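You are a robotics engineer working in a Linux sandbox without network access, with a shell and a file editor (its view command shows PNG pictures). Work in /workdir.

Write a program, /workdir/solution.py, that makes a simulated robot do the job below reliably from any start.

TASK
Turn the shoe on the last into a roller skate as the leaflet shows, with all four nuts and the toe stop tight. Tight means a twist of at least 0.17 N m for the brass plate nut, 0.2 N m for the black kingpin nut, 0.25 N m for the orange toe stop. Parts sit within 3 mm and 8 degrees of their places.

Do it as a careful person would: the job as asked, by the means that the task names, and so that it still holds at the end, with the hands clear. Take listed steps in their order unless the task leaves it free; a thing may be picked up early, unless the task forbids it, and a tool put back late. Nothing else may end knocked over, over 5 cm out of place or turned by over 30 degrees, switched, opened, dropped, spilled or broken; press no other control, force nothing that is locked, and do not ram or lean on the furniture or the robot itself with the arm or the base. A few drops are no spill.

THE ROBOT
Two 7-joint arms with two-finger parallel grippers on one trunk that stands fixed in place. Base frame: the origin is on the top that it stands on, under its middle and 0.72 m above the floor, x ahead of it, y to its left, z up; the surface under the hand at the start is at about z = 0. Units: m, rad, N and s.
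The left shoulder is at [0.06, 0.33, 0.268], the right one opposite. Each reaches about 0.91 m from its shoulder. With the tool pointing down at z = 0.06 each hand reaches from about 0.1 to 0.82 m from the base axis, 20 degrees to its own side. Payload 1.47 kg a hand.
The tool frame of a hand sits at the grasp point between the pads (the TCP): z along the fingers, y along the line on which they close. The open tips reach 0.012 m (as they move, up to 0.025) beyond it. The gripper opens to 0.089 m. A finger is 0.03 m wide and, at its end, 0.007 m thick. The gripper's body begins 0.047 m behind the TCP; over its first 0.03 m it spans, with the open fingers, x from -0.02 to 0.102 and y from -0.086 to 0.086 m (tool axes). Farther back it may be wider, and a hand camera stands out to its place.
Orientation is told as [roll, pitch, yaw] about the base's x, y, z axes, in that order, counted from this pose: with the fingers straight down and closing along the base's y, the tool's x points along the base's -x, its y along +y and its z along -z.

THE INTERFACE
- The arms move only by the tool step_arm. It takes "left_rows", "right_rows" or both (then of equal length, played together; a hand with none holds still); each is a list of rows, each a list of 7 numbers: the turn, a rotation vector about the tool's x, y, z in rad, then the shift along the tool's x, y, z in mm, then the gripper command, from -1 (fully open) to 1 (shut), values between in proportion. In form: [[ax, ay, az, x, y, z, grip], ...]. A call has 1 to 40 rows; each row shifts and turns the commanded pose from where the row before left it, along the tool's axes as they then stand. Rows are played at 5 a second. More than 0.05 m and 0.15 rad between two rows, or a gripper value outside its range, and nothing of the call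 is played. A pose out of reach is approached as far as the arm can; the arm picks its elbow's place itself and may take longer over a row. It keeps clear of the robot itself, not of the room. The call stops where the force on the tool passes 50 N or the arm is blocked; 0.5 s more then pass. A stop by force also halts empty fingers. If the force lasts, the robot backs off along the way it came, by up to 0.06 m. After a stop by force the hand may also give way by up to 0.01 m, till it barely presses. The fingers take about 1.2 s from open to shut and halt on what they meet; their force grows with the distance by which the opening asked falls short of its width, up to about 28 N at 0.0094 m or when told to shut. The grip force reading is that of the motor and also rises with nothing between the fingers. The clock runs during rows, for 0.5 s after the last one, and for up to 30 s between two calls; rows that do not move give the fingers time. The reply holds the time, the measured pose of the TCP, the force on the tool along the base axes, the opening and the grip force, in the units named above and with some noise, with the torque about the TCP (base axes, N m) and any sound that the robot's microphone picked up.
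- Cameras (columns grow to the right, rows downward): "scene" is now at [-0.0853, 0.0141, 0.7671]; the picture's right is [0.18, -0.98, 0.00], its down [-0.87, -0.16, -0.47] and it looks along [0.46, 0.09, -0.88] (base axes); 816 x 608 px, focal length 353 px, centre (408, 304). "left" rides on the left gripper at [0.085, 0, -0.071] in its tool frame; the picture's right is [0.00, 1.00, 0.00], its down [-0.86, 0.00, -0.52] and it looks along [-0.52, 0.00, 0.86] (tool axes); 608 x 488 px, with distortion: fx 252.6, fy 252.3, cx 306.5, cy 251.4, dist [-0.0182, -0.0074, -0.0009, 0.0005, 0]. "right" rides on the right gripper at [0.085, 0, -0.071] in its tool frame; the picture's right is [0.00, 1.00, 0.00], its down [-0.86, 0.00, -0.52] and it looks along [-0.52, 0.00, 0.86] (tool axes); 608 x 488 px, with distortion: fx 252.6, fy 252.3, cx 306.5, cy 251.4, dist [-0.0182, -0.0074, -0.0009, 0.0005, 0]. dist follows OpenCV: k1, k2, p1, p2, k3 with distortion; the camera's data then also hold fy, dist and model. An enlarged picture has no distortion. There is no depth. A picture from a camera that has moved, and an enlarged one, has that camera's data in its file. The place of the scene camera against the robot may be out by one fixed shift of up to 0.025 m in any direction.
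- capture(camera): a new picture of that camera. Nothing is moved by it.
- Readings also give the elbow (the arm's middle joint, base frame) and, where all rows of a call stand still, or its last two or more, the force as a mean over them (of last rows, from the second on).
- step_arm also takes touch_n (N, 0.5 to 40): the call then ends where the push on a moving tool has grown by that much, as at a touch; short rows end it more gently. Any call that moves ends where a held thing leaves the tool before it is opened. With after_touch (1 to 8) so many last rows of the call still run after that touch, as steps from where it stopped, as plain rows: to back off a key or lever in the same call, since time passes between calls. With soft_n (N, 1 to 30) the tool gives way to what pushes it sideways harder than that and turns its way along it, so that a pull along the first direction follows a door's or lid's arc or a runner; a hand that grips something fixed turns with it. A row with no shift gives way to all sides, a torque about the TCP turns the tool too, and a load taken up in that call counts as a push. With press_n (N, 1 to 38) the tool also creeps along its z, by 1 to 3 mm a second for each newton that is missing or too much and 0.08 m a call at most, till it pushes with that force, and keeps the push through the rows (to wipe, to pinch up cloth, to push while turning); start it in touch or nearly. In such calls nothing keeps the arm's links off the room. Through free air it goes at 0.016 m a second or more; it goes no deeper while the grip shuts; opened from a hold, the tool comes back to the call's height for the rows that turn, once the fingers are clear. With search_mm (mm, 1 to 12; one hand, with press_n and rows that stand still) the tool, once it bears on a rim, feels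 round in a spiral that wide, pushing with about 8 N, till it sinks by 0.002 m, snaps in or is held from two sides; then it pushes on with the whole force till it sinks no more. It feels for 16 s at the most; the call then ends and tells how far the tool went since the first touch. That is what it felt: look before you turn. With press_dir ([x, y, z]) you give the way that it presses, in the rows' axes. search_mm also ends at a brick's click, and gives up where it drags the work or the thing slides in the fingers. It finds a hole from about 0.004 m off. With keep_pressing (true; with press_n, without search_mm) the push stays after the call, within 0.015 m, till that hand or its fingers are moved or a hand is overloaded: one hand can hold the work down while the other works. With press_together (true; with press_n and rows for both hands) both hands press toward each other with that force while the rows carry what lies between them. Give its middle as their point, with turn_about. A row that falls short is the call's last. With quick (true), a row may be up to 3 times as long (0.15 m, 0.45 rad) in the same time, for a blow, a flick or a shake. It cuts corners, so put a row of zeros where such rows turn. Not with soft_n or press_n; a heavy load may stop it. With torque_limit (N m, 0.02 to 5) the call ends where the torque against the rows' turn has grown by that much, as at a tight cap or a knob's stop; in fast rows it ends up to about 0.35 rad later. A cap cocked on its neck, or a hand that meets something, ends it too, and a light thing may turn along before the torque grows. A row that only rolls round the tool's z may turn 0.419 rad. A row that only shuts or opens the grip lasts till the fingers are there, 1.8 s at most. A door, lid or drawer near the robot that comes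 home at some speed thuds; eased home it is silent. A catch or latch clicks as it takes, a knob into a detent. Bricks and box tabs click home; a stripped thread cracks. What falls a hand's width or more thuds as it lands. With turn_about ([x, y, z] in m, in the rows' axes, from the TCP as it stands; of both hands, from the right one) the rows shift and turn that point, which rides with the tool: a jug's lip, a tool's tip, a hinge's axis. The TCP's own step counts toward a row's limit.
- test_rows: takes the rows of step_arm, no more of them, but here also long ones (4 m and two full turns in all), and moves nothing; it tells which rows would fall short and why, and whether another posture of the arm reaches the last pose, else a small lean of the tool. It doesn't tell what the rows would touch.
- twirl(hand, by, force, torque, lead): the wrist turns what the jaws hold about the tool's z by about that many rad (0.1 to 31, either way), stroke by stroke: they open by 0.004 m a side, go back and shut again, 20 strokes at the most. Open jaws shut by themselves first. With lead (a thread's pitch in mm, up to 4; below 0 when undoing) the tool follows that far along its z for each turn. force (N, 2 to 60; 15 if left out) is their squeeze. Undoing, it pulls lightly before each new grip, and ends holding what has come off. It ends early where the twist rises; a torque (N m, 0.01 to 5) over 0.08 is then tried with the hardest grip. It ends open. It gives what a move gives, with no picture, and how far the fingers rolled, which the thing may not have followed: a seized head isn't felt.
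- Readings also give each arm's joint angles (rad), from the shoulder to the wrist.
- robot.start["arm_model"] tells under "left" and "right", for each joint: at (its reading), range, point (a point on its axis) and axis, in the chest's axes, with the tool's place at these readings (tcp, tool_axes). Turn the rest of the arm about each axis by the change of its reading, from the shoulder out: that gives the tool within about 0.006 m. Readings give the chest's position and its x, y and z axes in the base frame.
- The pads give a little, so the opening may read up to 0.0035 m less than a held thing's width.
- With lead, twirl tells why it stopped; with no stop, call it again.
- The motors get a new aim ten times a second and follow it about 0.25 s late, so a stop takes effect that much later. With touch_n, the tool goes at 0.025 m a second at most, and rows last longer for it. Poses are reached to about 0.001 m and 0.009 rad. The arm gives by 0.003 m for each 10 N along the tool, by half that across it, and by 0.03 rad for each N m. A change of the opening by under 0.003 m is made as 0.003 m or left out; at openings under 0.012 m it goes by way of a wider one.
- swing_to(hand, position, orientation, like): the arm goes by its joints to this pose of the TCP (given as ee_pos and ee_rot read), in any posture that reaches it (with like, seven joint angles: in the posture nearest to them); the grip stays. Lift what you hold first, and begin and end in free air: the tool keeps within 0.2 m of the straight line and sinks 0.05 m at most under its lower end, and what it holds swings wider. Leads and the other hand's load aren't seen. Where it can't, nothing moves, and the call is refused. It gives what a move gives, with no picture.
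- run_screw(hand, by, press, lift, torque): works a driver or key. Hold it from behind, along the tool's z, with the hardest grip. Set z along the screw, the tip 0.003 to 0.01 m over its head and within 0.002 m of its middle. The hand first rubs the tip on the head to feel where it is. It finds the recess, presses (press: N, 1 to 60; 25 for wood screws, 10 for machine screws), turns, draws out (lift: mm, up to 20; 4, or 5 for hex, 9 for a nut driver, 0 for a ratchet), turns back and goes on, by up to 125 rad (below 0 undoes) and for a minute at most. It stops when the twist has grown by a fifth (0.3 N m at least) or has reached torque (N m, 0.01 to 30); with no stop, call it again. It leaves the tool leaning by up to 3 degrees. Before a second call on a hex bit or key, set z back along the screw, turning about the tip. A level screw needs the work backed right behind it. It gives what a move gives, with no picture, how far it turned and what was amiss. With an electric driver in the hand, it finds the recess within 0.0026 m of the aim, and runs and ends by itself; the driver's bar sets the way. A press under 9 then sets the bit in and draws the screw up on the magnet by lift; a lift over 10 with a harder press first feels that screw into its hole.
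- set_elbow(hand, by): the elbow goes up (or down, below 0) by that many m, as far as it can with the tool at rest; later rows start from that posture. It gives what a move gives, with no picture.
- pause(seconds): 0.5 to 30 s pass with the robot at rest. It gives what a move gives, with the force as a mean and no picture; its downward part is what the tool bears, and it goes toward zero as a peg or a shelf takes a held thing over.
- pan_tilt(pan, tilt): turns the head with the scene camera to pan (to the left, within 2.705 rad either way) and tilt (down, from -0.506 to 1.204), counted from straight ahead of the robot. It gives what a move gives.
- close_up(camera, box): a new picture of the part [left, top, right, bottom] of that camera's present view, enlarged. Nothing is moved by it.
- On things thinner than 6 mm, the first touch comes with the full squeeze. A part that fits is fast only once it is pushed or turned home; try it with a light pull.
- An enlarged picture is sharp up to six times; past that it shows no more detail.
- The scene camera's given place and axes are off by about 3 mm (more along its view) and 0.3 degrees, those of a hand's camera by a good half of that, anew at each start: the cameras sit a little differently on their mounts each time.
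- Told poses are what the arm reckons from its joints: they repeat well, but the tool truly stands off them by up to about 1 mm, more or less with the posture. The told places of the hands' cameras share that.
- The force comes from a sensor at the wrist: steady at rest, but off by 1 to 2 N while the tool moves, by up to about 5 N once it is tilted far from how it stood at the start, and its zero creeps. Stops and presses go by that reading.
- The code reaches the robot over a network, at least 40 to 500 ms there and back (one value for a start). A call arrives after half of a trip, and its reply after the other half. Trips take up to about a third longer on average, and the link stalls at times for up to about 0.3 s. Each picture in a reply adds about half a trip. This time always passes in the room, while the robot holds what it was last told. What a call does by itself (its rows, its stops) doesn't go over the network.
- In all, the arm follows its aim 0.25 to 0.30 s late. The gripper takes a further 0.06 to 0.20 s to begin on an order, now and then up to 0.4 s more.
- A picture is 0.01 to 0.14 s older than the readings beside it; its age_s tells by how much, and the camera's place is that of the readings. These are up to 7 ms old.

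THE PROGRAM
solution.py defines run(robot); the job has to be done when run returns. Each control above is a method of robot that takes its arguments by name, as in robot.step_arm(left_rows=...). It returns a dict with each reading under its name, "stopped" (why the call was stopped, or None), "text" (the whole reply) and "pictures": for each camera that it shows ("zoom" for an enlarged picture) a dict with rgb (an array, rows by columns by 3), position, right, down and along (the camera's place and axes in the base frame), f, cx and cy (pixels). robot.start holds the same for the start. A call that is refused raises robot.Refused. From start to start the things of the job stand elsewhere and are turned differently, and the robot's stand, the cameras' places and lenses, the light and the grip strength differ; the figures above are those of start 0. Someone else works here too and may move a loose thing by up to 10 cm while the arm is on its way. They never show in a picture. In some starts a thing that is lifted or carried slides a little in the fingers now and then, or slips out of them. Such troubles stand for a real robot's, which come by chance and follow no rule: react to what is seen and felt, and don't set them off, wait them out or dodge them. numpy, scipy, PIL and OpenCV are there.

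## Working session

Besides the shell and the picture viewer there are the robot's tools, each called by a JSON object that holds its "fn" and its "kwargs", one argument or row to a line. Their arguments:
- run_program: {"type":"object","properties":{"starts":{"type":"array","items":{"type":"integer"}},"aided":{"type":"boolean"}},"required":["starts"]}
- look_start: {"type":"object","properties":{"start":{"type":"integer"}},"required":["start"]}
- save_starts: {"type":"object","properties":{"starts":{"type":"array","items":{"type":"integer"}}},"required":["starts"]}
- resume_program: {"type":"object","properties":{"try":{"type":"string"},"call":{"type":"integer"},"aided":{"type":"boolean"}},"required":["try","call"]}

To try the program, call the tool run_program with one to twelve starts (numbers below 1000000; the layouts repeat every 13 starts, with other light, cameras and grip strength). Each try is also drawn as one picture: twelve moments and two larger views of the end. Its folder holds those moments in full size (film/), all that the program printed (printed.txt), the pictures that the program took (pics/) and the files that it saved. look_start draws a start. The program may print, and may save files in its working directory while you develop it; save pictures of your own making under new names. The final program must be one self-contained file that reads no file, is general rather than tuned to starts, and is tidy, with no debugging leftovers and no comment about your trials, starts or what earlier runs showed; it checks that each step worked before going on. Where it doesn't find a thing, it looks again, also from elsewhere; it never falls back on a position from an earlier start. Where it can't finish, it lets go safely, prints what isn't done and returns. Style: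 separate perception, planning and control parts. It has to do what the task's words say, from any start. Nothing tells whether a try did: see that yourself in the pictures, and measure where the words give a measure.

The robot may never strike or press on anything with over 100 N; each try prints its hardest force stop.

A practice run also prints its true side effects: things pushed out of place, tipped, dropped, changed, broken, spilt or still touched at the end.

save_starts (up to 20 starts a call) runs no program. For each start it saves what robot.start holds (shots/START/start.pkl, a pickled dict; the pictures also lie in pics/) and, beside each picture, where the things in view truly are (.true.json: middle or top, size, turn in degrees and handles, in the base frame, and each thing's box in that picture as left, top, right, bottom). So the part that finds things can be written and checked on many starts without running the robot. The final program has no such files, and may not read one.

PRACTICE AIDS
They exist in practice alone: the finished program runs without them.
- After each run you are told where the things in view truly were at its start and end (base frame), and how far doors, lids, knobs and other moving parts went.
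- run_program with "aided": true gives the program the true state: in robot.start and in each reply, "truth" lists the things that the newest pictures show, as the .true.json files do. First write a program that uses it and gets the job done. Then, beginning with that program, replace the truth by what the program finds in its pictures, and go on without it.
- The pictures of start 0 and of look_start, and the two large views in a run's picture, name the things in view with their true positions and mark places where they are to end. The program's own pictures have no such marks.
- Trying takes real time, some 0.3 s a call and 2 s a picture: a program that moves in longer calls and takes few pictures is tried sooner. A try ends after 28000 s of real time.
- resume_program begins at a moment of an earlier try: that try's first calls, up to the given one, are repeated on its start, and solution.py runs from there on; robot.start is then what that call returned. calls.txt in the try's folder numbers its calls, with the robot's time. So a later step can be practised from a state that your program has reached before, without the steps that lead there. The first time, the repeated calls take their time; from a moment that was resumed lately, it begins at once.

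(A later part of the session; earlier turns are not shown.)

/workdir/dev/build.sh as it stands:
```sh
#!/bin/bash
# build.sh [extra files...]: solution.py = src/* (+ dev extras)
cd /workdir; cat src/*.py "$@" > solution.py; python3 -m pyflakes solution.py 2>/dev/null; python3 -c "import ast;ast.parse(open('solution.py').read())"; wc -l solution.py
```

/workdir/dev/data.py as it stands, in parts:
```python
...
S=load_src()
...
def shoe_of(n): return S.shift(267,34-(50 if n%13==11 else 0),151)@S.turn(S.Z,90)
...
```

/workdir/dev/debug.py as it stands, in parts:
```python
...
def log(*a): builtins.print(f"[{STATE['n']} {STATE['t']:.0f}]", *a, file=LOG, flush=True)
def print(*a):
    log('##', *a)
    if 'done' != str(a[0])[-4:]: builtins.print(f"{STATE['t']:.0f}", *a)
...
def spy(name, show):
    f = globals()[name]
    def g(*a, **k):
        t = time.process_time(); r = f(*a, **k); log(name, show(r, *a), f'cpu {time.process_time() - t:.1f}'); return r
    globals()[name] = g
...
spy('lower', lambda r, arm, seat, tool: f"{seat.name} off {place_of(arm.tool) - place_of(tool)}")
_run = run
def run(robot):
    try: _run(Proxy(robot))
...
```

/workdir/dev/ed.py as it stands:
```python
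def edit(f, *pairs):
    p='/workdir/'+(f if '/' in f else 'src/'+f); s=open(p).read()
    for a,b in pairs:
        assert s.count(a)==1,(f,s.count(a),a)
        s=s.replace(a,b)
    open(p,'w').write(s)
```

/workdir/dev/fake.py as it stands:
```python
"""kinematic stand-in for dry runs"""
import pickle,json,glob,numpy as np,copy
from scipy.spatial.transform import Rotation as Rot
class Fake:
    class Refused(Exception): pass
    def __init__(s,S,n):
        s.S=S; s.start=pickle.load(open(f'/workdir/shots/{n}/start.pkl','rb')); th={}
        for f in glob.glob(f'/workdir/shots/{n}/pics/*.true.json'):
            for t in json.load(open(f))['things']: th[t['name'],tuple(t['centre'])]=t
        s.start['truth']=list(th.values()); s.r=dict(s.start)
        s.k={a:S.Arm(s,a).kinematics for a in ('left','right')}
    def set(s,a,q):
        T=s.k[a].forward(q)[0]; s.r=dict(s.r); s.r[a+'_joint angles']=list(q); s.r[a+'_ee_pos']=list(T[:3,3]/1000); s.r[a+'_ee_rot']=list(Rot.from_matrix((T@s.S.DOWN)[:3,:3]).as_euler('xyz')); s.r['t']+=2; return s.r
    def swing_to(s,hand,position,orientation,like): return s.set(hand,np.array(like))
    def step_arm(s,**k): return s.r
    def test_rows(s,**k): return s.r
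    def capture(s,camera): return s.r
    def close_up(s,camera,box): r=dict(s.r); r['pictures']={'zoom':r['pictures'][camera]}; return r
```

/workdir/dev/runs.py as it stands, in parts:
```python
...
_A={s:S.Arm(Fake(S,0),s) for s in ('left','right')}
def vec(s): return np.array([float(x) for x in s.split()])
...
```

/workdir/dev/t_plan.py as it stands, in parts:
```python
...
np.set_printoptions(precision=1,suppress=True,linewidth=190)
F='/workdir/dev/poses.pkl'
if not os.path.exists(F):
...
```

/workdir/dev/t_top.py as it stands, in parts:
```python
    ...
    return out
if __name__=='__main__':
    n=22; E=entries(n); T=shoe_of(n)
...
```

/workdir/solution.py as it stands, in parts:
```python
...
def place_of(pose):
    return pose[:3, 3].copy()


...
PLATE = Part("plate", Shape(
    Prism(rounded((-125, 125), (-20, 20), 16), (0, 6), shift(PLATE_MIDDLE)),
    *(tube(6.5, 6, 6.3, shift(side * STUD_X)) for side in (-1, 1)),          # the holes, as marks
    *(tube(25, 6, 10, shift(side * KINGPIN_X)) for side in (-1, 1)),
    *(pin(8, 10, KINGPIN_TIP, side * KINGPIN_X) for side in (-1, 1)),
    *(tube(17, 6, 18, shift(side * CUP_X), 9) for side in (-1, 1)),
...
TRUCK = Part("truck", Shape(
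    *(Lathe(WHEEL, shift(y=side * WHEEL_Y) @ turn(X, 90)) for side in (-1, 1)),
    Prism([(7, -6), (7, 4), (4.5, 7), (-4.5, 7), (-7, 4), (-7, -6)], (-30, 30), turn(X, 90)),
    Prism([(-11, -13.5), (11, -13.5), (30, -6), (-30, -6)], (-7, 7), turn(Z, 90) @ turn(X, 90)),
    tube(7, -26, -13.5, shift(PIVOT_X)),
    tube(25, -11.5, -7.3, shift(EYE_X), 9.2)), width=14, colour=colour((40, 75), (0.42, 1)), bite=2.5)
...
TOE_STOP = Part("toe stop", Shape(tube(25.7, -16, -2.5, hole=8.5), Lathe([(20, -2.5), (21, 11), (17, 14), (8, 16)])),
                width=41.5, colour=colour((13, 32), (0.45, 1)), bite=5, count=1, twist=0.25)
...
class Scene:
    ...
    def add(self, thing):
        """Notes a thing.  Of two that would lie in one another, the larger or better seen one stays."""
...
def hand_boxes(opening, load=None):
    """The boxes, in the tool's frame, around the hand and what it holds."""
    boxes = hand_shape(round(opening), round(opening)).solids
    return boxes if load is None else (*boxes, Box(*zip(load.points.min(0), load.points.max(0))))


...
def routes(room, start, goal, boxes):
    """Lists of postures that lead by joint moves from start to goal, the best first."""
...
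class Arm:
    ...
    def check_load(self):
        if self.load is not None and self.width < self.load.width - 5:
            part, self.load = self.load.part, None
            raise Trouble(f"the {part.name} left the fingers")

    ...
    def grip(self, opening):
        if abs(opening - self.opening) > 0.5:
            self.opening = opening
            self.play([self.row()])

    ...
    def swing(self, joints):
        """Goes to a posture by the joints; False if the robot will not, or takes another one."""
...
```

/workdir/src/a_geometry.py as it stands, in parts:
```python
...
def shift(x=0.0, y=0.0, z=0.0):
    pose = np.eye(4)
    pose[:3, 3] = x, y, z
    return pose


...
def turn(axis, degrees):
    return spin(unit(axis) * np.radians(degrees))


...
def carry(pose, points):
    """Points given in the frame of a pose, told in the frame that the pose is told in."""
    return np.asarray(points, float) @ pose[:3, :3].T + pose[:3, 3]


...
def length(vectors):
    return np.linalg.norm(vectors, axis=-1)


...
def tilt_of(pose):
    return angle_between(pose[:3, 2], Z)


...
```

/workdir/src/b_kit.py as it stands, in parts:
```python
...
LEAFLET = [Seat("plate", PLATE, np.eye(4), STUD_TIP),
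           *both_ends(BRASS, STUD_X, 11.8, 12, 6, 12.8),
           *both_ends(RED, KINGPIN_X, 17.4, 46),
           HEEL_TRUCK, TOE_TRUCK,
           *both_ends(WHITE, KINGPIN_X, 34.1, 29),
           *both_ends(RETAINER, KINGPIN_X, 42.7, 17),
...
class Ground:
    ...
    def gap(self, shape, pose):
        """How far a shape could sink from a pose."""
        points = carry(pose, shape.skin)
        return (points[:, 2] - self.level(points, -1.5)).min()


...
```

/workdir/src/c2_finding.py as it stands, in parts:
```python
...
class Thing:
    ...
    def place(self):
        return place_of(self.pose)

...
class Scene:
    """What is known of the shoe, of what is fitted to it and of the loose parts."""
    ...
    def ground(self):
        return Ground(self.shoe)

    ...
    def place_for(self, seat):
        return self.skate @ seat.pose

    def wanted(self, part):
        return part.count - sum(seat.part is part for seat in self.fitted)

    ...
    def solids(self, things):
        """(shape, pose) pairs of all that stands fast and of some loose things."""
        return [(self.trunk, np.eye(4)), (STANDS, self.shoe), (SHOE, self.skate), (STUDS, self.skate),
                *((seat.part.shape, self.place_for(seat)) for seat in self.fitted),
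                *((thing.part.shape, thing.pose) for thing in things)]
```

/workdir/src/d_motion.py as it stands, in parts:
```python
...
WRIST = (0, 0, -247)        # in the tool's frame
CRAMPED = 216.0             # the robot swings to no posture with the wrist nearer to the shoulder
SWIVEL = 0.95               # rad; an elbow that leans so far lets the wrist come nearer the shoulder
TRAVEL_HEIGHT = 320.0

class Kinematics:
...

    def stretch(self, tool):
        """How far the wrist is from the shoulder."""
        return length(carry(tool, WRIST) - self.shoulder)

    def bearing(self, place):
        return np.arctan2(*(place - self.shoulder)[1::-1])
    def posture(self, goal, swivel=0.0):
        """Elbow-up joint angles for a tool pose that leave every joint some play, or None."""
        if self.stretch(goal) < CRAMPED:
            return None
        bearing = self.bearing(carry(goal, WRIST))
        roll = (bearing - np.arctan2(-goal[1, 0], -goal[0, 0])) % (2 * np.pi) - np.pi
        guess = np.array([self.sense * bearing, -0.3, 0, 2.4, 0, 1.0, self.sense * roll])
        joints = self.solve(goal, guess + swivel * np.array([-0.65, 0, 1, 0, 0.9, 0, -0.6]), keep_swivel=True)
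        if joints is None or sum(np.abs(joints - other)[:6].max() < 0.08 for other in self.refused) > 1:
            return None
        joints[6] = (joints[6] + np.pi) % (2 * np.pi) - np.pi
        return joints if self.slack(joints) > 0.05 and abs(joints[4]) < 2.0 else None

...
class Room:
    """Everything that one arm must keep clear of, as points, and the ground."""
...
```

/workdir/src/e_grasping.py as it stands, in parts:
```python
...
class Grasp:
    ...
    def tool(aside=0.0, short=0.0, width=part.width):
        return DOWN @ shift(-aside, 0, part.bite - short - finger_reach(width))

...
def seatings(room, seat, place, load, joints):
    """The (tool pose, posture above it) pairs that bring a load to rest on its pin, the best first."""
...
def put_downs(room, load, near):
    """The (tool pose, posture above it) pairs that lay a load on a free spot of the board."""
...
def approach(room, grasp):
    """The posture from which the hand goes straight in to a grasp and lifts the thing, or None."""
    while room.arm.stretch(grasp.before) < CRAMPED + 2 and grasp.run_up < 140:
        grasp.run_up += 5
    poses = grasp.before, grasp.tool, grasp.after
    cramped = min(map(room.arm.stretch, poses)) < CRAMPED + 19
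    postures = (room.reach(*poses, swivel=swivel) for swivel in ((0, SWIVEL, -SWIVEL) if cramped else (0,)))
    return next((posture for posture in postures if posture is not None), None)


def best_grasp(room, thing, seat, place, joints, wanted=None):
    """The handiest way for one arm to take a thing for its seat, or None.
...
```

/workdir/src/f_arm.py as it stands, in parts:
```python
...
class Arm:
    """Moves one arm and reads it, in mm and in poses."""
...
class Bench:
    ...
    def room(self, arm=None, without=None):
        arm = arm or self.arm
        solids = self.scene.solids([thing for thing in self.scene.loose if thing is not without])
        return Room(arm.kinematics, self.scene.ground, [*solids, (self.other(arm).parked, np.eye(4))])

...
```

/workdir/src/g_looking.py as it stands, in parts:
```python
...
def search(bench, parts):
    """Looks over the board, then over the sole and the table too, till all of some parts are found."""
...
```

```bash
cd /workdir/dev; python3 t_plan.py 14 16 17 20 | grep -v "truck" | cut -c1-220; cat > t_c.py <<'EOF'
from runs import *
from runs import _A
k=_A['left'].kinematics
for run in ['017_start46']:
  for l in open(f'/workdir/runs/{run}/log.txt'):
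    m=re.search(r'^\[(\d+).*\. swing l 0\s+\[([^\]]*)\] \[([^\]]*)\]',l)
    if m:
        T=S.shift(*vec(m[2])); T[:3,:3]=S.Rotation.from_euler('xyz',vec(m[3]),degrees=True).as_matrix(); T=T@S.DOWN
        if k.stretch(T)<235: print(m[1],m[2],m[3],k.stretch(T))
EOF
python3 t_c.py
```

```text
LAYOUT 1 15
  red cushion at [477.2 359.4  11.4] 32 l c1.4 tilt32 lean0 at[ 3.   0.  21.6] op36 ru85 sw0.0 gap30.0 direct sg4.4 0.3s
  white cushion  [474.7  14.   11.8] 44 l c2.5 tilt36 lean8 at[ 3.   0.  21.7] op34 ru85 sw0.0 gap30.0 direct sg1.6 0.7s
  white cushion  [181.9 292.4  17. ] 0 l c4.9 tilt20 lean20 at[10.   0.  21.7] op34 ru85 sw0.0 gap12.1 direct sg1.4 6.7s
  black nut at t [474.6 238.   12.8] 41 l c1.8 tilt41 lean0 at[ 3.   0.  21.3] op37 ru85 sw0.0 gap30.0 direct sg6.4 0.3s
LAYOUT 3 15
  black nut at t [175.9 310.9  17.3] 0 l c5.4 tilt15 lean15 at[ 3.   0.  23.3] op37 ru85 sw0.9 gap19.4 direct sg9.1 | r c13.8 tilt30 lean30 at[10.   0.  23.3] op37 ru85 sw0.0 gap9.7 put 12.9s
LAYOUT 4 15
  brass nut at t [184.  321.5  17. ] 0 l c5.9 tilt15 lean15 at[ 3.   0.  23.2] op33 ru85 sw0.9 gap19.9 direct sg6.0 | r c13.1 tilt30 lean30 at[10.   0.  23.2] op33 ru85 sw0.0 gap16.4 put 14.1s
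LAYOUT 7 15
  brass nut at t [172.6 194.1  17. ] 0 l c16.9 tilt45 lean45 at[-10.    0.   23.2] op33 ru85 sw0.0 gap28.2 put | right none 22.7s
151 107.4 139.8 115.9    0.    0. -140. 217.99974770627603
155 148.6 180.4 121.9   0. -20.  30. 211.01546226416838
178 106.1 138.9 116.     0.   -0. -140. 218.55145847145477
182 146.9 179.5 122.   -0. -20.  30. 211.75810350433375
261 249.  391.3 115.9  -0.  -0. -80. 220.2940761800008
408 263.  331.  115.9  0. -0. 40. 224.2160788168413
439 255.2 274.6 116.   0.  0. 60. 224.1994201598211
```

```bash
cd /workdir/dev; SRC=/workdir/dev/src_017 python3 t_ref.py; cat > t_c.py <<'EOF'
from runs import *
from runs import _A
np.set_printoptions(precision=2,suppress=True,linewidth=190)
k=_A['left'].kinematics
T=S.shift(148.6,180.4,121.9); T[:3,:3]=S.Rotation.from_euler('xyz',(0,-20,30),degrees=True).as_matrix(); T=T@S.DOWN
for b in (0,10,20,40):
    print(b,[k.posture(T@S.shift(z=-b),s) for s in (0,.95,-.95)])
EOF
SRC=/workdir/dev/src_017 python3 t_c.py; grep -h REFUSED ../runs/017*/log.txt | cut -c1-250 | sed 's/^\[[0-9 ]*\]//' | sort | uniq -c | sort -rn | head
```

```text
[-3.05 -2.02 -3.05 -0.05 -3.05 -1.66 -3.05] [3.05 2.06 3.05 3.16 3.05 3.11 3.05]
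ref50 (195.7, 207.4, 123) r 183 wrist 210 None [-0.21 -1.62  0.95  3.02  0.96  1.69 -2.55] [ 1.68 -1.62 -0.95  3.02 -0.96  1.69 -0.87]
ref43 (223, 250, 123) r 182 wrist 208 None [-0.49 -1.64  0.95  3.02  0.96  1.71 -1.26] [ 1.4  -1.64 -0.95  3.02 -0.96  1.71  0.43]
ref44 (225.5, 246, 123) r 186 wrist 212 [ 0.47 -1.07  0.    3.11 -0.    1.1   1.73] [-0.47 -1.59  0.95  3.01  0.96  1.67  0.9 ] [ 1.41 -1.59 -0.95  3.01 -0.96  1.67  2.56]
ok50  (211.5, 209.6, 122.2) r 194 wrist 255 [ 0.48 -0.73  0.    2.95  0.19  1.13 -2.5 ] None [ 1.36 -1.12 -0.95  2.91 -0.61  1.3  -1.79]
ok50  (208.7, 229.3, 122.1) r 180 wrist 250 [ 0.76 -0.77  0.    2.96 -0.15  1.17  2.66] [-0.13 -1.17  0.95  2.92  0.64  1.39  1.94] [ 1.75 -1.22 -0.95  2.88 -0.84  1.64 -2.92]
ok50  (227.3, 231.4, 116.4) r 194 wrist 217 [ 0.53 -0.98  0.    3.1  -0.    1.03 -1.91] [-0.34 -1.44  0.95  3.01  0.94  1.52 -2.68] [ 1.41 -1.44 -0.95  3.01 -0.94  1.52 -1.14]
ok50  (212.2, 204.7, 116.3) r 197 wrist 219 [ 0.69 -0.96  0.    3.09 -0.    1.01  2.44] [-0.18 -1.42  0.95  3.01  0.94  1.5   1.67] None
z (195.7, 207.4, 38) r 183 wrist 184 None None None
z (195.7, 207.4, 80) r 183 wrist 192 None None None
z (195.7, 207.4, 123) r 183 wrist 210 None [-0.21 -1.62  0.95  3.02  0.96  1.69 -2.55] [ 1.68 -1.62 -0.95  3.02 -0.96  1.69 -0.87]
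z (195.7, 207.4, 180) r 183 wrist 243 [ 0.73 -1.14  0.    2.96 -0.    1.32 -1.71] None None
ok39 (176.4, 214.6, 123.3) r 164 wrist 215 [ 0.9  -1.04  0.    3.08 -0.09  1.22  2.51] [-0.01 -1.53  0.95  3.01  0.81  1.63  1.67] [ 1.93 -1.63 -0.95  2.97 -0.93  1.87 -2.91]
ok40 (199.9, 251.4, 122.9) r 161 wrist 222 [ 0.26 -0.96  0.    3.05  0.19  1.24  0.7 ] [-0.79 -1.53  0.95  2.94  0.92  1.91 -0.11] [ 1.11 -1.39 -0.95  3.   -0.67  1.49  1.5 ]
ok43 (218, 250.1, 124.2) r 177 wrist 232 [ 0.4  -0.92  0.    3.03  0.06  1.16  0.38] [-0.58 -1.44  0.95  2.94  0.88  1.69 -0.42] [ 1.33 -1.4  -0.95  2.96 -0.8   1.56  1.17]
ok44 (243.1, 259.2, 122.3) r 196 wrist 235 [ 0.12 -0.85  0.    3.02  0.27  1.09  1.02] [-0.92 -1.38  0.95  2.92  1.01  1.76  0.32] [ 0.93 -1.24 -0.95  2.99 -0.65  1.27  1.78]
ok48 (213, 247.9, 119.4) r 174 wrist 244 [ 0.2  -0.76  0.    2.97  0.25  1.2   0.61] [-0.79 -1.21  0.95  2.89  0.87  1.72 -0.05] [ 1.05 -1.13 -0.95  2.95 -0.53  1.32  1.31]
ok51 (203.5, 236.6, 123.6) r 171 wrist 225 [ 0.49 -0.97  0.    3.05  0.07  1.18  0.46] [-0.5  -1.51  0.95  2.95  0.9   1.75 -0.36] [ 1.41 -1.45 -0.95  2.98 -0.81  1.59  1.28]
0 [array([ 1.44, -1.  ,  0.  ,  3.09, -0.34,  1.21, -1.03]), array([ 0.69, -1.37,  0.95,  3.07,  0.59,  1.33, -1.79]), array([ 2.54, -1.62, -0.95,  2.96, -1.05,  2.06, -0.25])]
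10 [array([ 1.46, -1.01,  0.  ,  3.06, -0.34,  1.25, -1.02]), array([ 0.66, -1.42,  0.95,  3.04,  0.6 ,  1.38, -1.83]), array([ 2.73, -1.79, -0.95,  2.92, -1.04,  2.26, -0.11])]
20 [array([ 1.49, -1.01,  0.  ,  3.04, -0.33,  1.28, -1.01]), array([ 0.62, -1.47,  0.95,  3.01,  0.61,  1.44, -1.86]), None]
40 [array([ 1.53, -1.02,  0.  ,  2.99, -0.32,  1.35, -0.99]), array([ 0.52, -1.58,  0.95,  2.95,  0.64,  1.56, -1.96]), None]
     97    . swing_to REFUSED it found no way there; nothing moved
```

```bash
cd /workdir/dev; python3 - <<'EOF'
from ed import edit
edit('e_grasping.py',
('''    while room.arm.stretch(grasp.before) < CRAMPED + 2 and grasp.run_up < 140:
        grasp.run_up += 5
    poses = grasp.before, grasp.tool, grasp.after
    cramped = min(map(room.arm.stretch, poses)) < CRAMPED + 19
''','''    cramped = length(carry(grasp.tool, WRIST) - room.arm.shoulder) < CRAMPED
    while cramped and grasp.run_up < 120 and room.arm.posture(grasp.before) is None:
        grasp.run_up += 20
    poses = grasp.before, grasp.tool, grasp.after
'''))
edit('d_motion.py',
('''        """Elbow-up joint angles for a tool pose that leave every joint some play, or None."""
        if self.stretch(goal) < CRAMPED:
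''','''        """Elbow-up joint angles for a tool pose that leave every joint some play, or None.

        The robot swings only to poses that it also reaches with the elbow upright.
        """
        if swivel and self.posture(goal) is None:
'''),
('''    def stretch(self, tool):
        """How far the wrist is from the shoulder."""
        return length(carry(tool, WRIST) - self.shoulder)

''',''),
('''CRAMPED = 216.0             # the robot swings to no posture with the wrist nearer to the shoulder
SWIVEL = 0.95               # rad; an elbow that leans so far lets the wrist come nearer the shoulder
''','''CRAMPED = 240.0             # with the wrist nearer to the shoulder, the elbow may have to lean
SWIVEL = 0.95               # rad; how far it leans
'''))
EOF
python3 t_plan.py > /tmp/plan.txt; grep -v "truck" /tmp/plan.txt | cut -c1-220
```

```text
LAYOUT 0 15
  brass nut at t [176.1 221.   17.8] 6 l c4.7 tilt11 lean8 at[ 3.   0.  21.2] op33 ru85 sw-0.9 gap7.0 direct sg6.6 9.4s
  white cushion  [360.3 132.9  17. ] 0 l c4.4 tilt15 lean15 at[ 3.   0.  23.7] op34 ru85 sw0.0 gap5.8 direct sg2.8 6.5s
  black nut at t [280.2 228.8  17.3] 0 l c4.9 tilt15 lean15 at[ 3.   0.  23.3] op37 ru85 sw0.0 gap3.7 direct sg9.1 6.0s
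LAYOUT 1 15
  red cushion at [477.2 359.4  11.4] 32 l c1.4 tilt32 lean0 at[ 3.   0.  21.6] op36 ru85 sw0.0 gap30.0 direct sg4.4 0.3s
  white cushion  [474.7  14.   11.8] 44 l c2.5 tilt36 lean8 at[ 3.   0.  21.7] op34 ru85 sw0.0 gap30.0 direct sg1.6 0.7s
  white cushion  [181.9 292.4  17. ] 0 l c4.9 tilt20 lean20 at[10.   0.  21.7] op34 ru85 sw0.0 gap12.1 direct sg1.4 8.5s
  black nut at t [474.6 238.   12.8] 41 l c1.8 tilt41 lean0 at[ 3.   0.  21.3] op37 ru85 sw0.0 gap30.0 direct sg6.4 0.3s
LAYOUT 2 15
  brass nut at t [363.1 484.2  10.4] 89 l c14.1 tilt59 lean30 at[-10.    0.   21.2] op33 ru85 sw0.0 gap30.0 put | right none 4.2s
LAYOUT 3 15
  black nut at t [175.9 310.9  17.3] 0 l c5.4 tilt15 lean15 at[ 3.   0.  23.3] op37 ru85 sw0.9 gap19.4 direct sg9.1 | r c13.8 tilt30 lean30 at[10.   0.  23.3] op37 ru85 sw0.0 gap9.7 put 12.9s
LAYOUT 4 15
  brass nut at t [184.  321.5  17. ] 0 l c5.9 tilt15 lean15 at[ 3.   0.  23.2] op33 ru85 sw0.9 gap19.9 direct sg6.0 | r c13.1 tilt30 lean30 at[10.   0.  23.2] op33 ru85 sw0.0 gap16.4 put 16.1s
LAYOUT 5 15
  brass nut at t [477.1  75.1  11. ] 37 l c2.3 tilt29 lean8 at[ 3.   0.  21.2] op33 ru85 sw0.0 gap30.0 direct sg5.8 0.6s
  red cushion at [484.4 393.7  11.9] 89 l c16.1 tilt44 lean45 at[-4.   0.  21.6] op36 ru85 sw0.0 gap30.0 put | right none 4.3s
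  red cushion at [235.5 478.8  12.2] 39 l c1.6 tilt39 lean0 at[ 3.   0.  21.6] op36 ru85 sw0.0 gap25.6 direct sg4.4 0.3s
  white cushion  [175.3 102.4  17. ] 0 l c4.3 tilt15 lean15 at[-4.   0.  23.7] op34 ru85 sw0.0 gap9.9 direct sg2.8 6.2s
LAYOUT 6 15
  black nut at t [196.3 360.7  17.3] 0 l c4.7 tilt20 lean20 at[10.   0.  21.3] op37 ru85 sw0.0 gap25.7 direct sg7.2 10.8s
LAYOUT 7 15
  brass nut at t [172.6 194.1  17. ] 0 l c7.9 tilt20 lean20 at[10.   0.  23.2] op33 ru85 sw-0.9 gap7.8 direct sg7.4 | right none 20.4s
LAYOUT 8 15
  brass nut at t [175.3 154.5  17. ] 0 l c5.8 tilt8 lean8 at[-10.    0.   21.2] op33 ru105 sw0.9 gap6.0 direct sg4.8 | right none 19.2s
  black nut at t [476.8 208.8  12.3] 90 l c16.0 tilt45 lean45 at[-4.   0.  21.3] op37 ru85 sw0.0 gap30.0 put | r c21.3 tilt0 lean90 at[-10.    0.   21.3] op37 ru85 sw0.0 gap30.0 put 2.8s
  black nut at t [176.6 261.   17.3] 0 l c4.9 tilt20 lean20 at[10.   0.  21.3] op37 ru85 sw0.0 gap18.5 direct sg8.6 8.9s
  toe stop [ 240.7 -436.6   16. ] 180 r c31.5 tilt60 lean120 at[-3.1  0.  16.4] op54 ru100 sw0.0 gap30.0 put | l c34.2 tilt45 lean135 at[-4.3  0.  14.8] op54 ru100 sw0.0 gap24.6 put 4.3s
LAYOUT 9 15
  brass nut at t [477.  140.9  11. ] 37 l c2.7 tilt37 lean0 at[ 3.   0.  23.2] op33 ru85 sw0.0 gap23.2 direct sg6.4 0.9s
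  white cushion  [182.1 230.3  17. ] 0 l c4.8 tilt8 lean8 at[-4.   0.  21.7] op34 ru85 sw0.9 gap6.9 direct sg1.6 9.9s
LAYOUT 11 15
  brass nut at t [205.6 247.1  17. ] 0 l c4.0 tilt15 lean15 at[ 3.   0.  23.2] op33 ru85 sw0.0 gap19.2 direct sg6.0 9.9s
  red cushion at [196.5 308.4  17. ] 0 l c4.8 tilt20 lean20 at[10.   0.  21.6] op36 ru85 sw0.0 gap23.4 direct sg3.2 10.5s
  white cushion  [274.7 438.2  10.8] 90 l c14.2 tilt60 lean30 at[-10.    0.   21.7] op34 ru85 sw0.0 gap29.2 put | r c36.6 tilt47 lean135 at[-10.    0.   23.7] op29 ru85 sw0.0 gap14.9 put 4.4s
LAYOUT 12 15
  white cushion  [196.9 322.6  17. ] 0 l c4.8 tilt20 lean20 at[10.   0.  21.7] op34 ru85 sw0.0 gap24.4 direct sg1.4 10.2s
  black nut at t [198.  236.2  17.3] 0 l c5.2 tilt8 lean8 at[-10.    0.   21.3] op37 ru85 sw0.9 gap5.7 direct sg8.6 | right none 19.7s
```

```bash
cd /workdir/dev; cat > t_chain.py <<'EOF'
from data import *
from fake import Fake
np.set_printoptions(precision=1,suppress=True,linewidth=190)
P=pickle.load(open('/workdir/dev/poses.pkl','rb'))
def droop(T): return np.degrees(np.arctan2(-T[2,0],T[2,2]))
n=13
r=Fake(S,0); arms=[S.Arm(r,s) for s in ('left','right')]
def chain(part,seat,pose):
    sc=S.Scene(shoe_of(n),[a.kinematics.shoulder for a in arms]); sc.fitted=S.LEAFLET[:S.LEAFLET.index(seat)]
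    sc.loose=[S.Thing(getattr(S,k),T,q) for k,T,q in P[n] if sc.wanted(getattr(S,k)) and getattr(S,k) is not part]
    pose=S.shift(z=-sc.ground.gap(part.shape,pose))@pose; out=[]; t0=time.time()
    for i in range(6):
        th=S.Thing(part,pose); best=None
        for a in sorted(arms,key=lambda a:abs(a.kinematics.shoulder[1]-th.place[1])):
            room=S.Room(a.kinematics,sc.ground,sc.solids(sc.loose)+[(arms[a is arms[0]].parked,np.eye(4))])
            q=a.parking; g=S.best_grasp(room,th,seat,sc.place_for(seat),q)
            if g is not None and (best is None or g.cost+2<best[0].cost): best=g,room,a
            if g is not None and g.cost<7: break
        if best is None: out.append('NONE'); break
        g,room,a=best
        out.append(f"[{droop(pose) if part is S.TRUCK else S.tilt_of(pose):.0f}] {a.side[0]} c{g.cost:.1f} tilt{S.tilt_of(g.tool@S.DOWN):.0f} w{g.load.width:.0f}")
        if next(S.seatings(room,seat,sc.place_for(seat),g.load,a.parking),None): out.append('direct'); break
        p=next(S.put_downs(room,g.load,th.place),None)
        if p is None: out.append('STUCK'); break
        pose=p[0]@g.load.pose; pose=S.shift(z=-sc.ground.gap(part.shape,pose))@pose
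    return ' > '.join(out)+f' {time.time()-t0:.0f}s'
if __name__=='__main__':
  for at,yaw in (((390,-235),-150),((373,-40),-40),((380,130),20),((230,-200),80)):
    for d in (-40,-90,-130,-172,-200,-235):
        print(at,yaw,chain(S.TRUCK,S.TOE_TRUCK,S.shift(*at,40)@S.turn(S.Z,yaw)@S.turn(S.Y,d)),flush=True)
EOF
python3 t_chain.py
```

```text
(390, -235) -150 [-40] r c3.7 tilt40 w14 > direct 0s
(390, -235) -150 [-90] r c11.6 tilt55 w29 > [23] r c2.3 tilt23 w14 > direct 1s
(390, -235) -150 [-130] r c15.8 tilt55 w29 > [-20] r c2.0 tilt20 w14 > direct 1s
(390, -235) -150 [-172] r c20.5 tilt47 w29 > [-70] r c11.8 tilt25 w29 > [10] r c1.2 tilt10 w14 > direct 1s
(390, -235) -150 [160] r c22.8 tilt55 w29 > [-90] r c13.7 tilt25 w29 > [-10] r c1.2 tilt10 w14 > direct 1s
(390, -235) -150 [125] r c26.6 tilt50 w29 > [-130] r c17.7 tilt25 w29 > [-50] r c10.0 tilt25 w29 > [23] r c2.3 tilt23 w14 > direct 2s
(373, -40) -40 [-40] r c10.8 tilt5 w29 > [10] r c1.2 tilt10 w14 > direct 1s
(373, -40) -40 [-90] r c15.8 tilt5 w29 > [-40] r c9.8 tilt15 w29 > [23] r c2.3 tilt23 w14 > direct 1s
(373, -40) -40 [-130] r c19.8 tilt5 w29 > [-80] r c12.8 tilt25 w29 > [0] r c0.4 tilt0 w14 > direct 1s
(373, -40) -40 [-172] r c24.7 tilt3 w29 > [-130] r c17.8 tilt25 w29 > [-50] r c10.2 tilt25 w29 > [23] r c2.4 tilt23 w14 > direct 2s
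(373, -40) -40 [160] r c26.8 tilt5 w29 > [-150] r c19.8 tilt25 w29 > [-70] r c11.8 tilt25 w29 > [10] r c1.2 tilt10 w14 > direct 2s
(373, -40) -40 [125] r c11.1 tilt60 w29 > [23] r c2.3 tilt23 w14 > direct 1s
(380, 130) 20 [-40] l c11.1 tilt5 w29 > [10] l c1.1 tilt10 w14 > direct 1s
(380, 130) 20 [-90] l c16.3 tilt5 w29 > [-40] l c9.7 tilt15 w29 > [23] l c2.2 tilt23 w14 > direct 1s
(380, 130) 20 [-130] l c20.3 tilt5 w29 > [-80] l c13.4 tilt15 w29 > [-10] l c1.2 tilt10 w14 > direct 1s
(380, 130) 20 [-172] l c24.7 tilt3 w29 > [-130] l c18.4 tilt15 w29 > [-60] l c11.4 tilt15 w29 > [10] l c1.1 tilt10 w14 > direct 2s
(380, 130) 20 [160] l c27.3 tilt5 w29 > [-150] l c20.4 tilt15 w29 > [-80] l c13.4 tilt15 w29 > [-10] l c1.2 tilt10 w14 > direct 2s
(380, 130) 20 [125] l c11.1 tilt50 w29 > [23] l c2.3 tilt23 w14 > direct 1s
(230, -200) 80 [-40] r c9.4 tilt45 w29 > [23] r c2.3 tilt23 w14 > direct 1s
(230, -200) 80 [-90] r c12.2 tilt45 w29 > [10] r c1.2 tilt10 w14 > direct 1s
(230, -200) 80 [-130] r c16.2 tilt45 w29 > [-30] r c9.2 tilt25 w29 > [23] r c2.3 tilt23 w14 > direct 1s
(230, -200) 80 [-172] r c20.3 tilt47 w29 > [-70] r c11.7 tilt25 w29 > [10] r c1.2 tilt10 w14 > direct 1s
(230, -200) 80 [160] r c23.2 tilt45 w29 > [-100] r c14.7 tilt25 w29 > [-20] r c2.0 tilt20 w14 > direct 1s
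(230, -200) 80 [125] r c26.4 tilt50 w29 > [-130] r c17.7 tilt25 w29 > [-50] r c10.0 tilt25 w29 > [23] r c2.3 tilt23 w14 > direct 2s
```

```bash
cd /workdir/runs; for d in 015* 017*; do grep -H "left the tool" $d/log.txt | sed 's/\/log.txt//' | awk '{print}' | cut -c1-110; grep -h "##.*\(left the fingers\|no longer\)" $d/log.txt | cut -c1-100; done
```

```text
015_start35:[317 509]   . step_ r 5 pre6 [252.2 115.  228.4] [ -1.   1. 180.] F [ 0.3 -0.4 -0.3] Tz 0.01 w 0.0
[317 509] ## truck at the toe: the truck left the fingers
015_start37:[666 1104]   . step_ l 3  [ 204.5 -194.   121.4] [-0.  0.  2.] F [-0.5 -0.8  0.3] Tz -0.02 w 0.0 j
[666 1104] ## truck at the toe: the truck left the fingers
017_start39:[308 565]   . swing r 0  [401.8 -33.9 297.4] [   0.   -0. -121.] F [-0.7  0.7  0.6] Tz 0.01 w 0.0 
[308 565] ## truck at the toe: the truck left the fingers
017_start41:[302 559]   . swing r 0  [ 342.9 -308.4  314. ] [  -0.   -0. -102.] F [-0.6  3.2 -2.3] Tz 0.02 w 0
[302 559] ## truck at the heel: the truck left the fingers
017_start43:[165 288]   . step_ l 3  [230.3 303.6  99.9] [  0. -15. 135.] F [-0.6  0.5  0.6] Tz -0.01 w 0.0 j7
[165 288] ## brass nut at the toe: the brass nut left the fingers
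[461 771] ## white cushion at the toe: the white cushion is no longer where it was seen
017_start44:[708 1381]   . swing r 0  [273.  133.7 316.3] [  1.   1. 112.] F [ 0.3  0.9 -0.6] Tz 0.02 w 7.1 j7
[526 948] ## black nut at the toe: the black nut is no longer where it was seen
[708 1381] ## toe stop: the toe stop left the fingers
017_start46:[163 281]   . step_ l 3  [173.1 194.6 102.2] [  0. -20.  30.] F [-0.3  0.   0.2] Tz -0.05 w 0.0 j7
017_start46:[277 509]   . swing l 0  [373.7 322.1 303.4] [  -0.   -3. -138.] F [-0.8 -4.9 -1.4] Tz -0.04 w 0.0
[163 281] ## brass nut at the toe: the brass nut left the fingers
[277 509] ## red cushion at the heel: the red cushion left the fingers
[432 741] ## white cushion at the toe: the white cushion is no longer where it was seen
[226 339] ## brass nut at the toe: the brass nut is no longer where it was seen
[748 1227] ## toe stop: the toe stop is no longer where it was seen
[802 1306] ## toe stop: the toe stop is no longer where it was seen
[857 1390] ## toe stop: the toe stop is no longer where it was seen
[912 1476] ## toe stop: the toe stop is no longer where it was seen
[969 1565] ## toe stop: the toe stop is no longer where it was seen
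[1024 1651] ## toe stop: the toe stop is no longer where it was seen
[1083 1742] ## toe stop: the toe stop is no longer where it was seen
[340 558] ## brass nut at the toe: the brass nut is no longer where it was seen
[357 595] ## brass nut at the toe: the brass nut is no longer where it was seen
[373 624] ## brass nut at the toe: the brass nut is no longer where it was seen
[391 664] ## brass nut at the toe: the brass nut is no longer where it was seen
[480 785] ## brass nut at the toe: the brass nut is no longer where it was seen
[488 800] ## brass nut at the toe: the brass nut is no longer where it was seen
017_start51:[459 870]   . step_ l 2  [259.5 -20.5 266.7] [  0.  -8. 178.] F [-0.9  0.1  0. ] Tz 0.01 w 0.0 j7 
017_start51:[612 1056]   . swing l 0  [365.9  84.6 284.7] [ -1.   1. -92.] F [ -9.9 -11.5  -3.2] Tz -0.03 w 0.
[459 870] ## black nut at the heel: the black nut left the fingers
[612 1056] ## black nut at the heel: the black nut left the fingers
[673 1178] ## black nut at the toe: the black nut is no longer where it was seen
[685 1198] ## black nut at the toe: the black nut is no longer where it was seen
```

```bash
cd /workdir/dev; cat > x_drop.py <<'EOF'

# DEV ONLY: forced drops
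DROP = dict(rng=None, done=set(), count=0)
_bring_over = bring_over
def bring_over(bench, seat):
    arm = bench.arm
    if DROP['rng'] is None: DROP['rng'] = np.random.default_rng(int(abs(np.sum(bench.robot.start['pictures']['scene']['rgb'], dtype=np.int64)) % 100000))
    rng = DROP['rng']
    chance = {PLATE: 0.4, TRUCK: 0.4, TOE_STOP: 0.5}.get(seat.part, 0.22)
    if seat not in DROP['done']:
        DROP['done'].add(seat)
        room = bench.room()
        first = next(seatings(room, seat, bench.scene.place_for(seat), arm.load, arm.joints), None)
        if rng.random() < chance and first is not None and DROP['count'] < 5:
            DROP['count'] += 1
            route = next(routes(room, arm.joints, first[1], hand_boxes(arm.width, arm.load)), None)
            if route is not None:
                u = rng.uniform(0, 1.1) * len(route); k = int(u)
                for via in route[:k]: arm.swing(via)
                if k < len(route): arm.swing(arm.joints + (u - k) * (route[k] - arm.joints))
                load, arm.load = arm.load, None
                log('## FORCED DROP', seat.name, place_of(arm.tool @ load.pose))
                arm.grip(load.width + 14); arm.grip(0); arm.load = load
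                arm.check_load(); log('## (it stayed)')
    return _bring_over(bench, seat)
EOF
python3 - <<'EOF'
from ed import edit
edit('dev/debug.py',("_run = run\n","spy('look_at_pin', lambda r, b, seat: f'{seat.name} h {r[0]:.1f} q {r[1]:.2f}')\n_run = run\n"))
EOF
./build.sh dev/debug.py dev/x_drop.py; cd /workdir; rm -rf dev/src_018; cp -r src dev/src_018; sed -n '/^def rise/,/^def plan_grasp/p;/^def lower/,/^def put_on/p;/^def free_hand/,/^# ---/p' solution.py
```

```text
2132 solution.py
def rise(bench):
    """Lifts the hand straight up till it is clear of everything; a load that is caught stays behind."""
    arm, room = bench.arm, bench.room()
    boxes = hand_boxes(arm.width, arm.load)
    for height in range(0, 270, 10):
        tool = shift(z=height) @ arm.aim
        if room.clearance(boxes, tool) > 25 and tool[2, 3] > 75:
            break
    if not height:
        return
    caught = arm.load is not None and (arm.move(shift(z=10) @ arm.aim, 2, touch_n=11) or arm.move(tool, 10, touch_n=11))
    if caught:
        arm.let_go()
    if arm.move(tool, 20) or caught:
        raise Trouble(f"the {arm.side} hand met something on its way up")


def plan_grasp(bench, arm, thing, seat, wanted=None):
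def lower(arm, seat, tool):
    """Lowers the load down its pin, feeling for the hole where it meets a rim.

    A nut that sinks past its thread is upside down.
    """
    def left():
        return arm.tool[2, 3] - tool[2, 3]

    part, slack = seat.part, min(2.5, 0.45 * (seat.entry - seat.landing))
    for _ in range(3):
        arm.move(shift(z=-left() - 4.5) @ arm.aim, 3, touch_n=4)
        for feeling in ({}, {"search_mm": 4}):
            if left() > slack:
                arm.play([arm.row()] * 5, press_n=6, press_dir=(-arm.tool[2, :3]).tolist(), **feeling)
        if left() <= -3.3:
            if part.twist:
                arm.load = Thing(part, arm.load.pose @ turn(X, 180))
            raise Trouble(f"the {part.name} does not come to rest where it should")
        if left() <= 2.5:
            return
    if part.twist or left() > seat.entry - 6:
        raise Trouble(f"the {part.name} does not go on its pin")


def put_on(bench, seat):
def free_hand(bench):
    """Brings the hand clear and lays down what it holds."""
    rise(bench)
    if bench.arm.load is not None:
        put_down(bench)


def fit_part(bench, seat, height):
    """Fits a loose part or, if it is on its pin at some height already, finishes it there; False if
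    the part has to be laid down and taken anew."""
    if height is None:
        take(bench, seat)
    else:
        take_hold_on_pin(bench, seat, height)
        if seat.part.twist and height < seat.landing + 2:
            bench.arm.let_go()
        else:
            rise(bench)
    if bench.arm.load is not None and not put_on(bench, seat):
        return False
    if seat.part.twist:
        screw_down(bench, seat)
    return True


def do_step(bench, seat, troubles):
    """Does one step of the leaflet and makes sure of it.

    Screwing and troubles may have shifted the plate, and after troubles the part may be on its pin.
    """
    fitted, part, height = bench.scene.fitted, seat.part, None
    free_hand(bench)
    if fitted and (troubles or fitted[-1].part is PLATE or fitted[-1].part.twist):
        measure_plate(bench)
    if troubles:
        seen_at, quality = look_at_pin(bench, seat)
        if seen_at < SEATED and quality > PLAINLY and not part.twist:
            return
        height = seen_at if quality > min(0.25 + 0.07 * troubles, 0.46) else None
    for _ in range(6):
        finished, height = fit_part(bench, seat, height), None
        free_hand(bench)
        if finished:
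            seen_at, quality = look_at_pin(bench, seat)
            if seen_at < SEATED and quality > 0.29:
                return
            raise Trouble(f"the {part.name} is not seen in its place")
    raise Trouble(f"the {part.name} does not come to lie the right way up")


def assemble(bench):
    """Goes through the leaflet, and tries each step again where it runs into trouble."""
    scene, troubles = bench.scene, Counter()
    while scene.open_seats:
        seat = scene.open_seats[0]
        try:
            do_step(bench, seat, troubles[seat])
        except Trouble as trouble:
            print(f"{seat.name}: {trouble}")
            troubles[seat] += 1
            if troubles[seat] >= PATIENCE or bench.vain_searches > 2:
                raise Trouble(f"the {seat.name} could not be fitted") from trouble
            continue
        print(f"{seat.name}: done")
        scene.fitted.append(seat)
        if seat is TOE_TRUCK and troubles[seat]:            # in falling it may have upset the other one
            scene.fitted.remove(HEEL_TRUCK)
            troubles[HEEL_TRUCK] += 1


def run(robot):
    bench = None
    try:
        bench = Bench(robot)
        for arm in bench.arms[::-1]:
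            measure_shoe(bench, arm)
            arm.grip(36)
        search(bench, (*LARGE, *RINGS))
        assemble(bench)
    except (Trouble, robot.Refused) as trouble:
        print(f"Stopped: {trouble}.")
        print("Not done: " + ", ".join(seat.name for seat in (bench.scene.open_seats if bench else LEAFLET)) + ".")
    if bench is not None and bench.arm is not None:
        try:
            free_hand(bench)
            bench.park(bench.arm)
        except (Trouble, robot.Refused) as trouble:
            print(f"The hand is not clear: {trouble}.")


# ---------------------------------------------------------------- DEV ONLY
```

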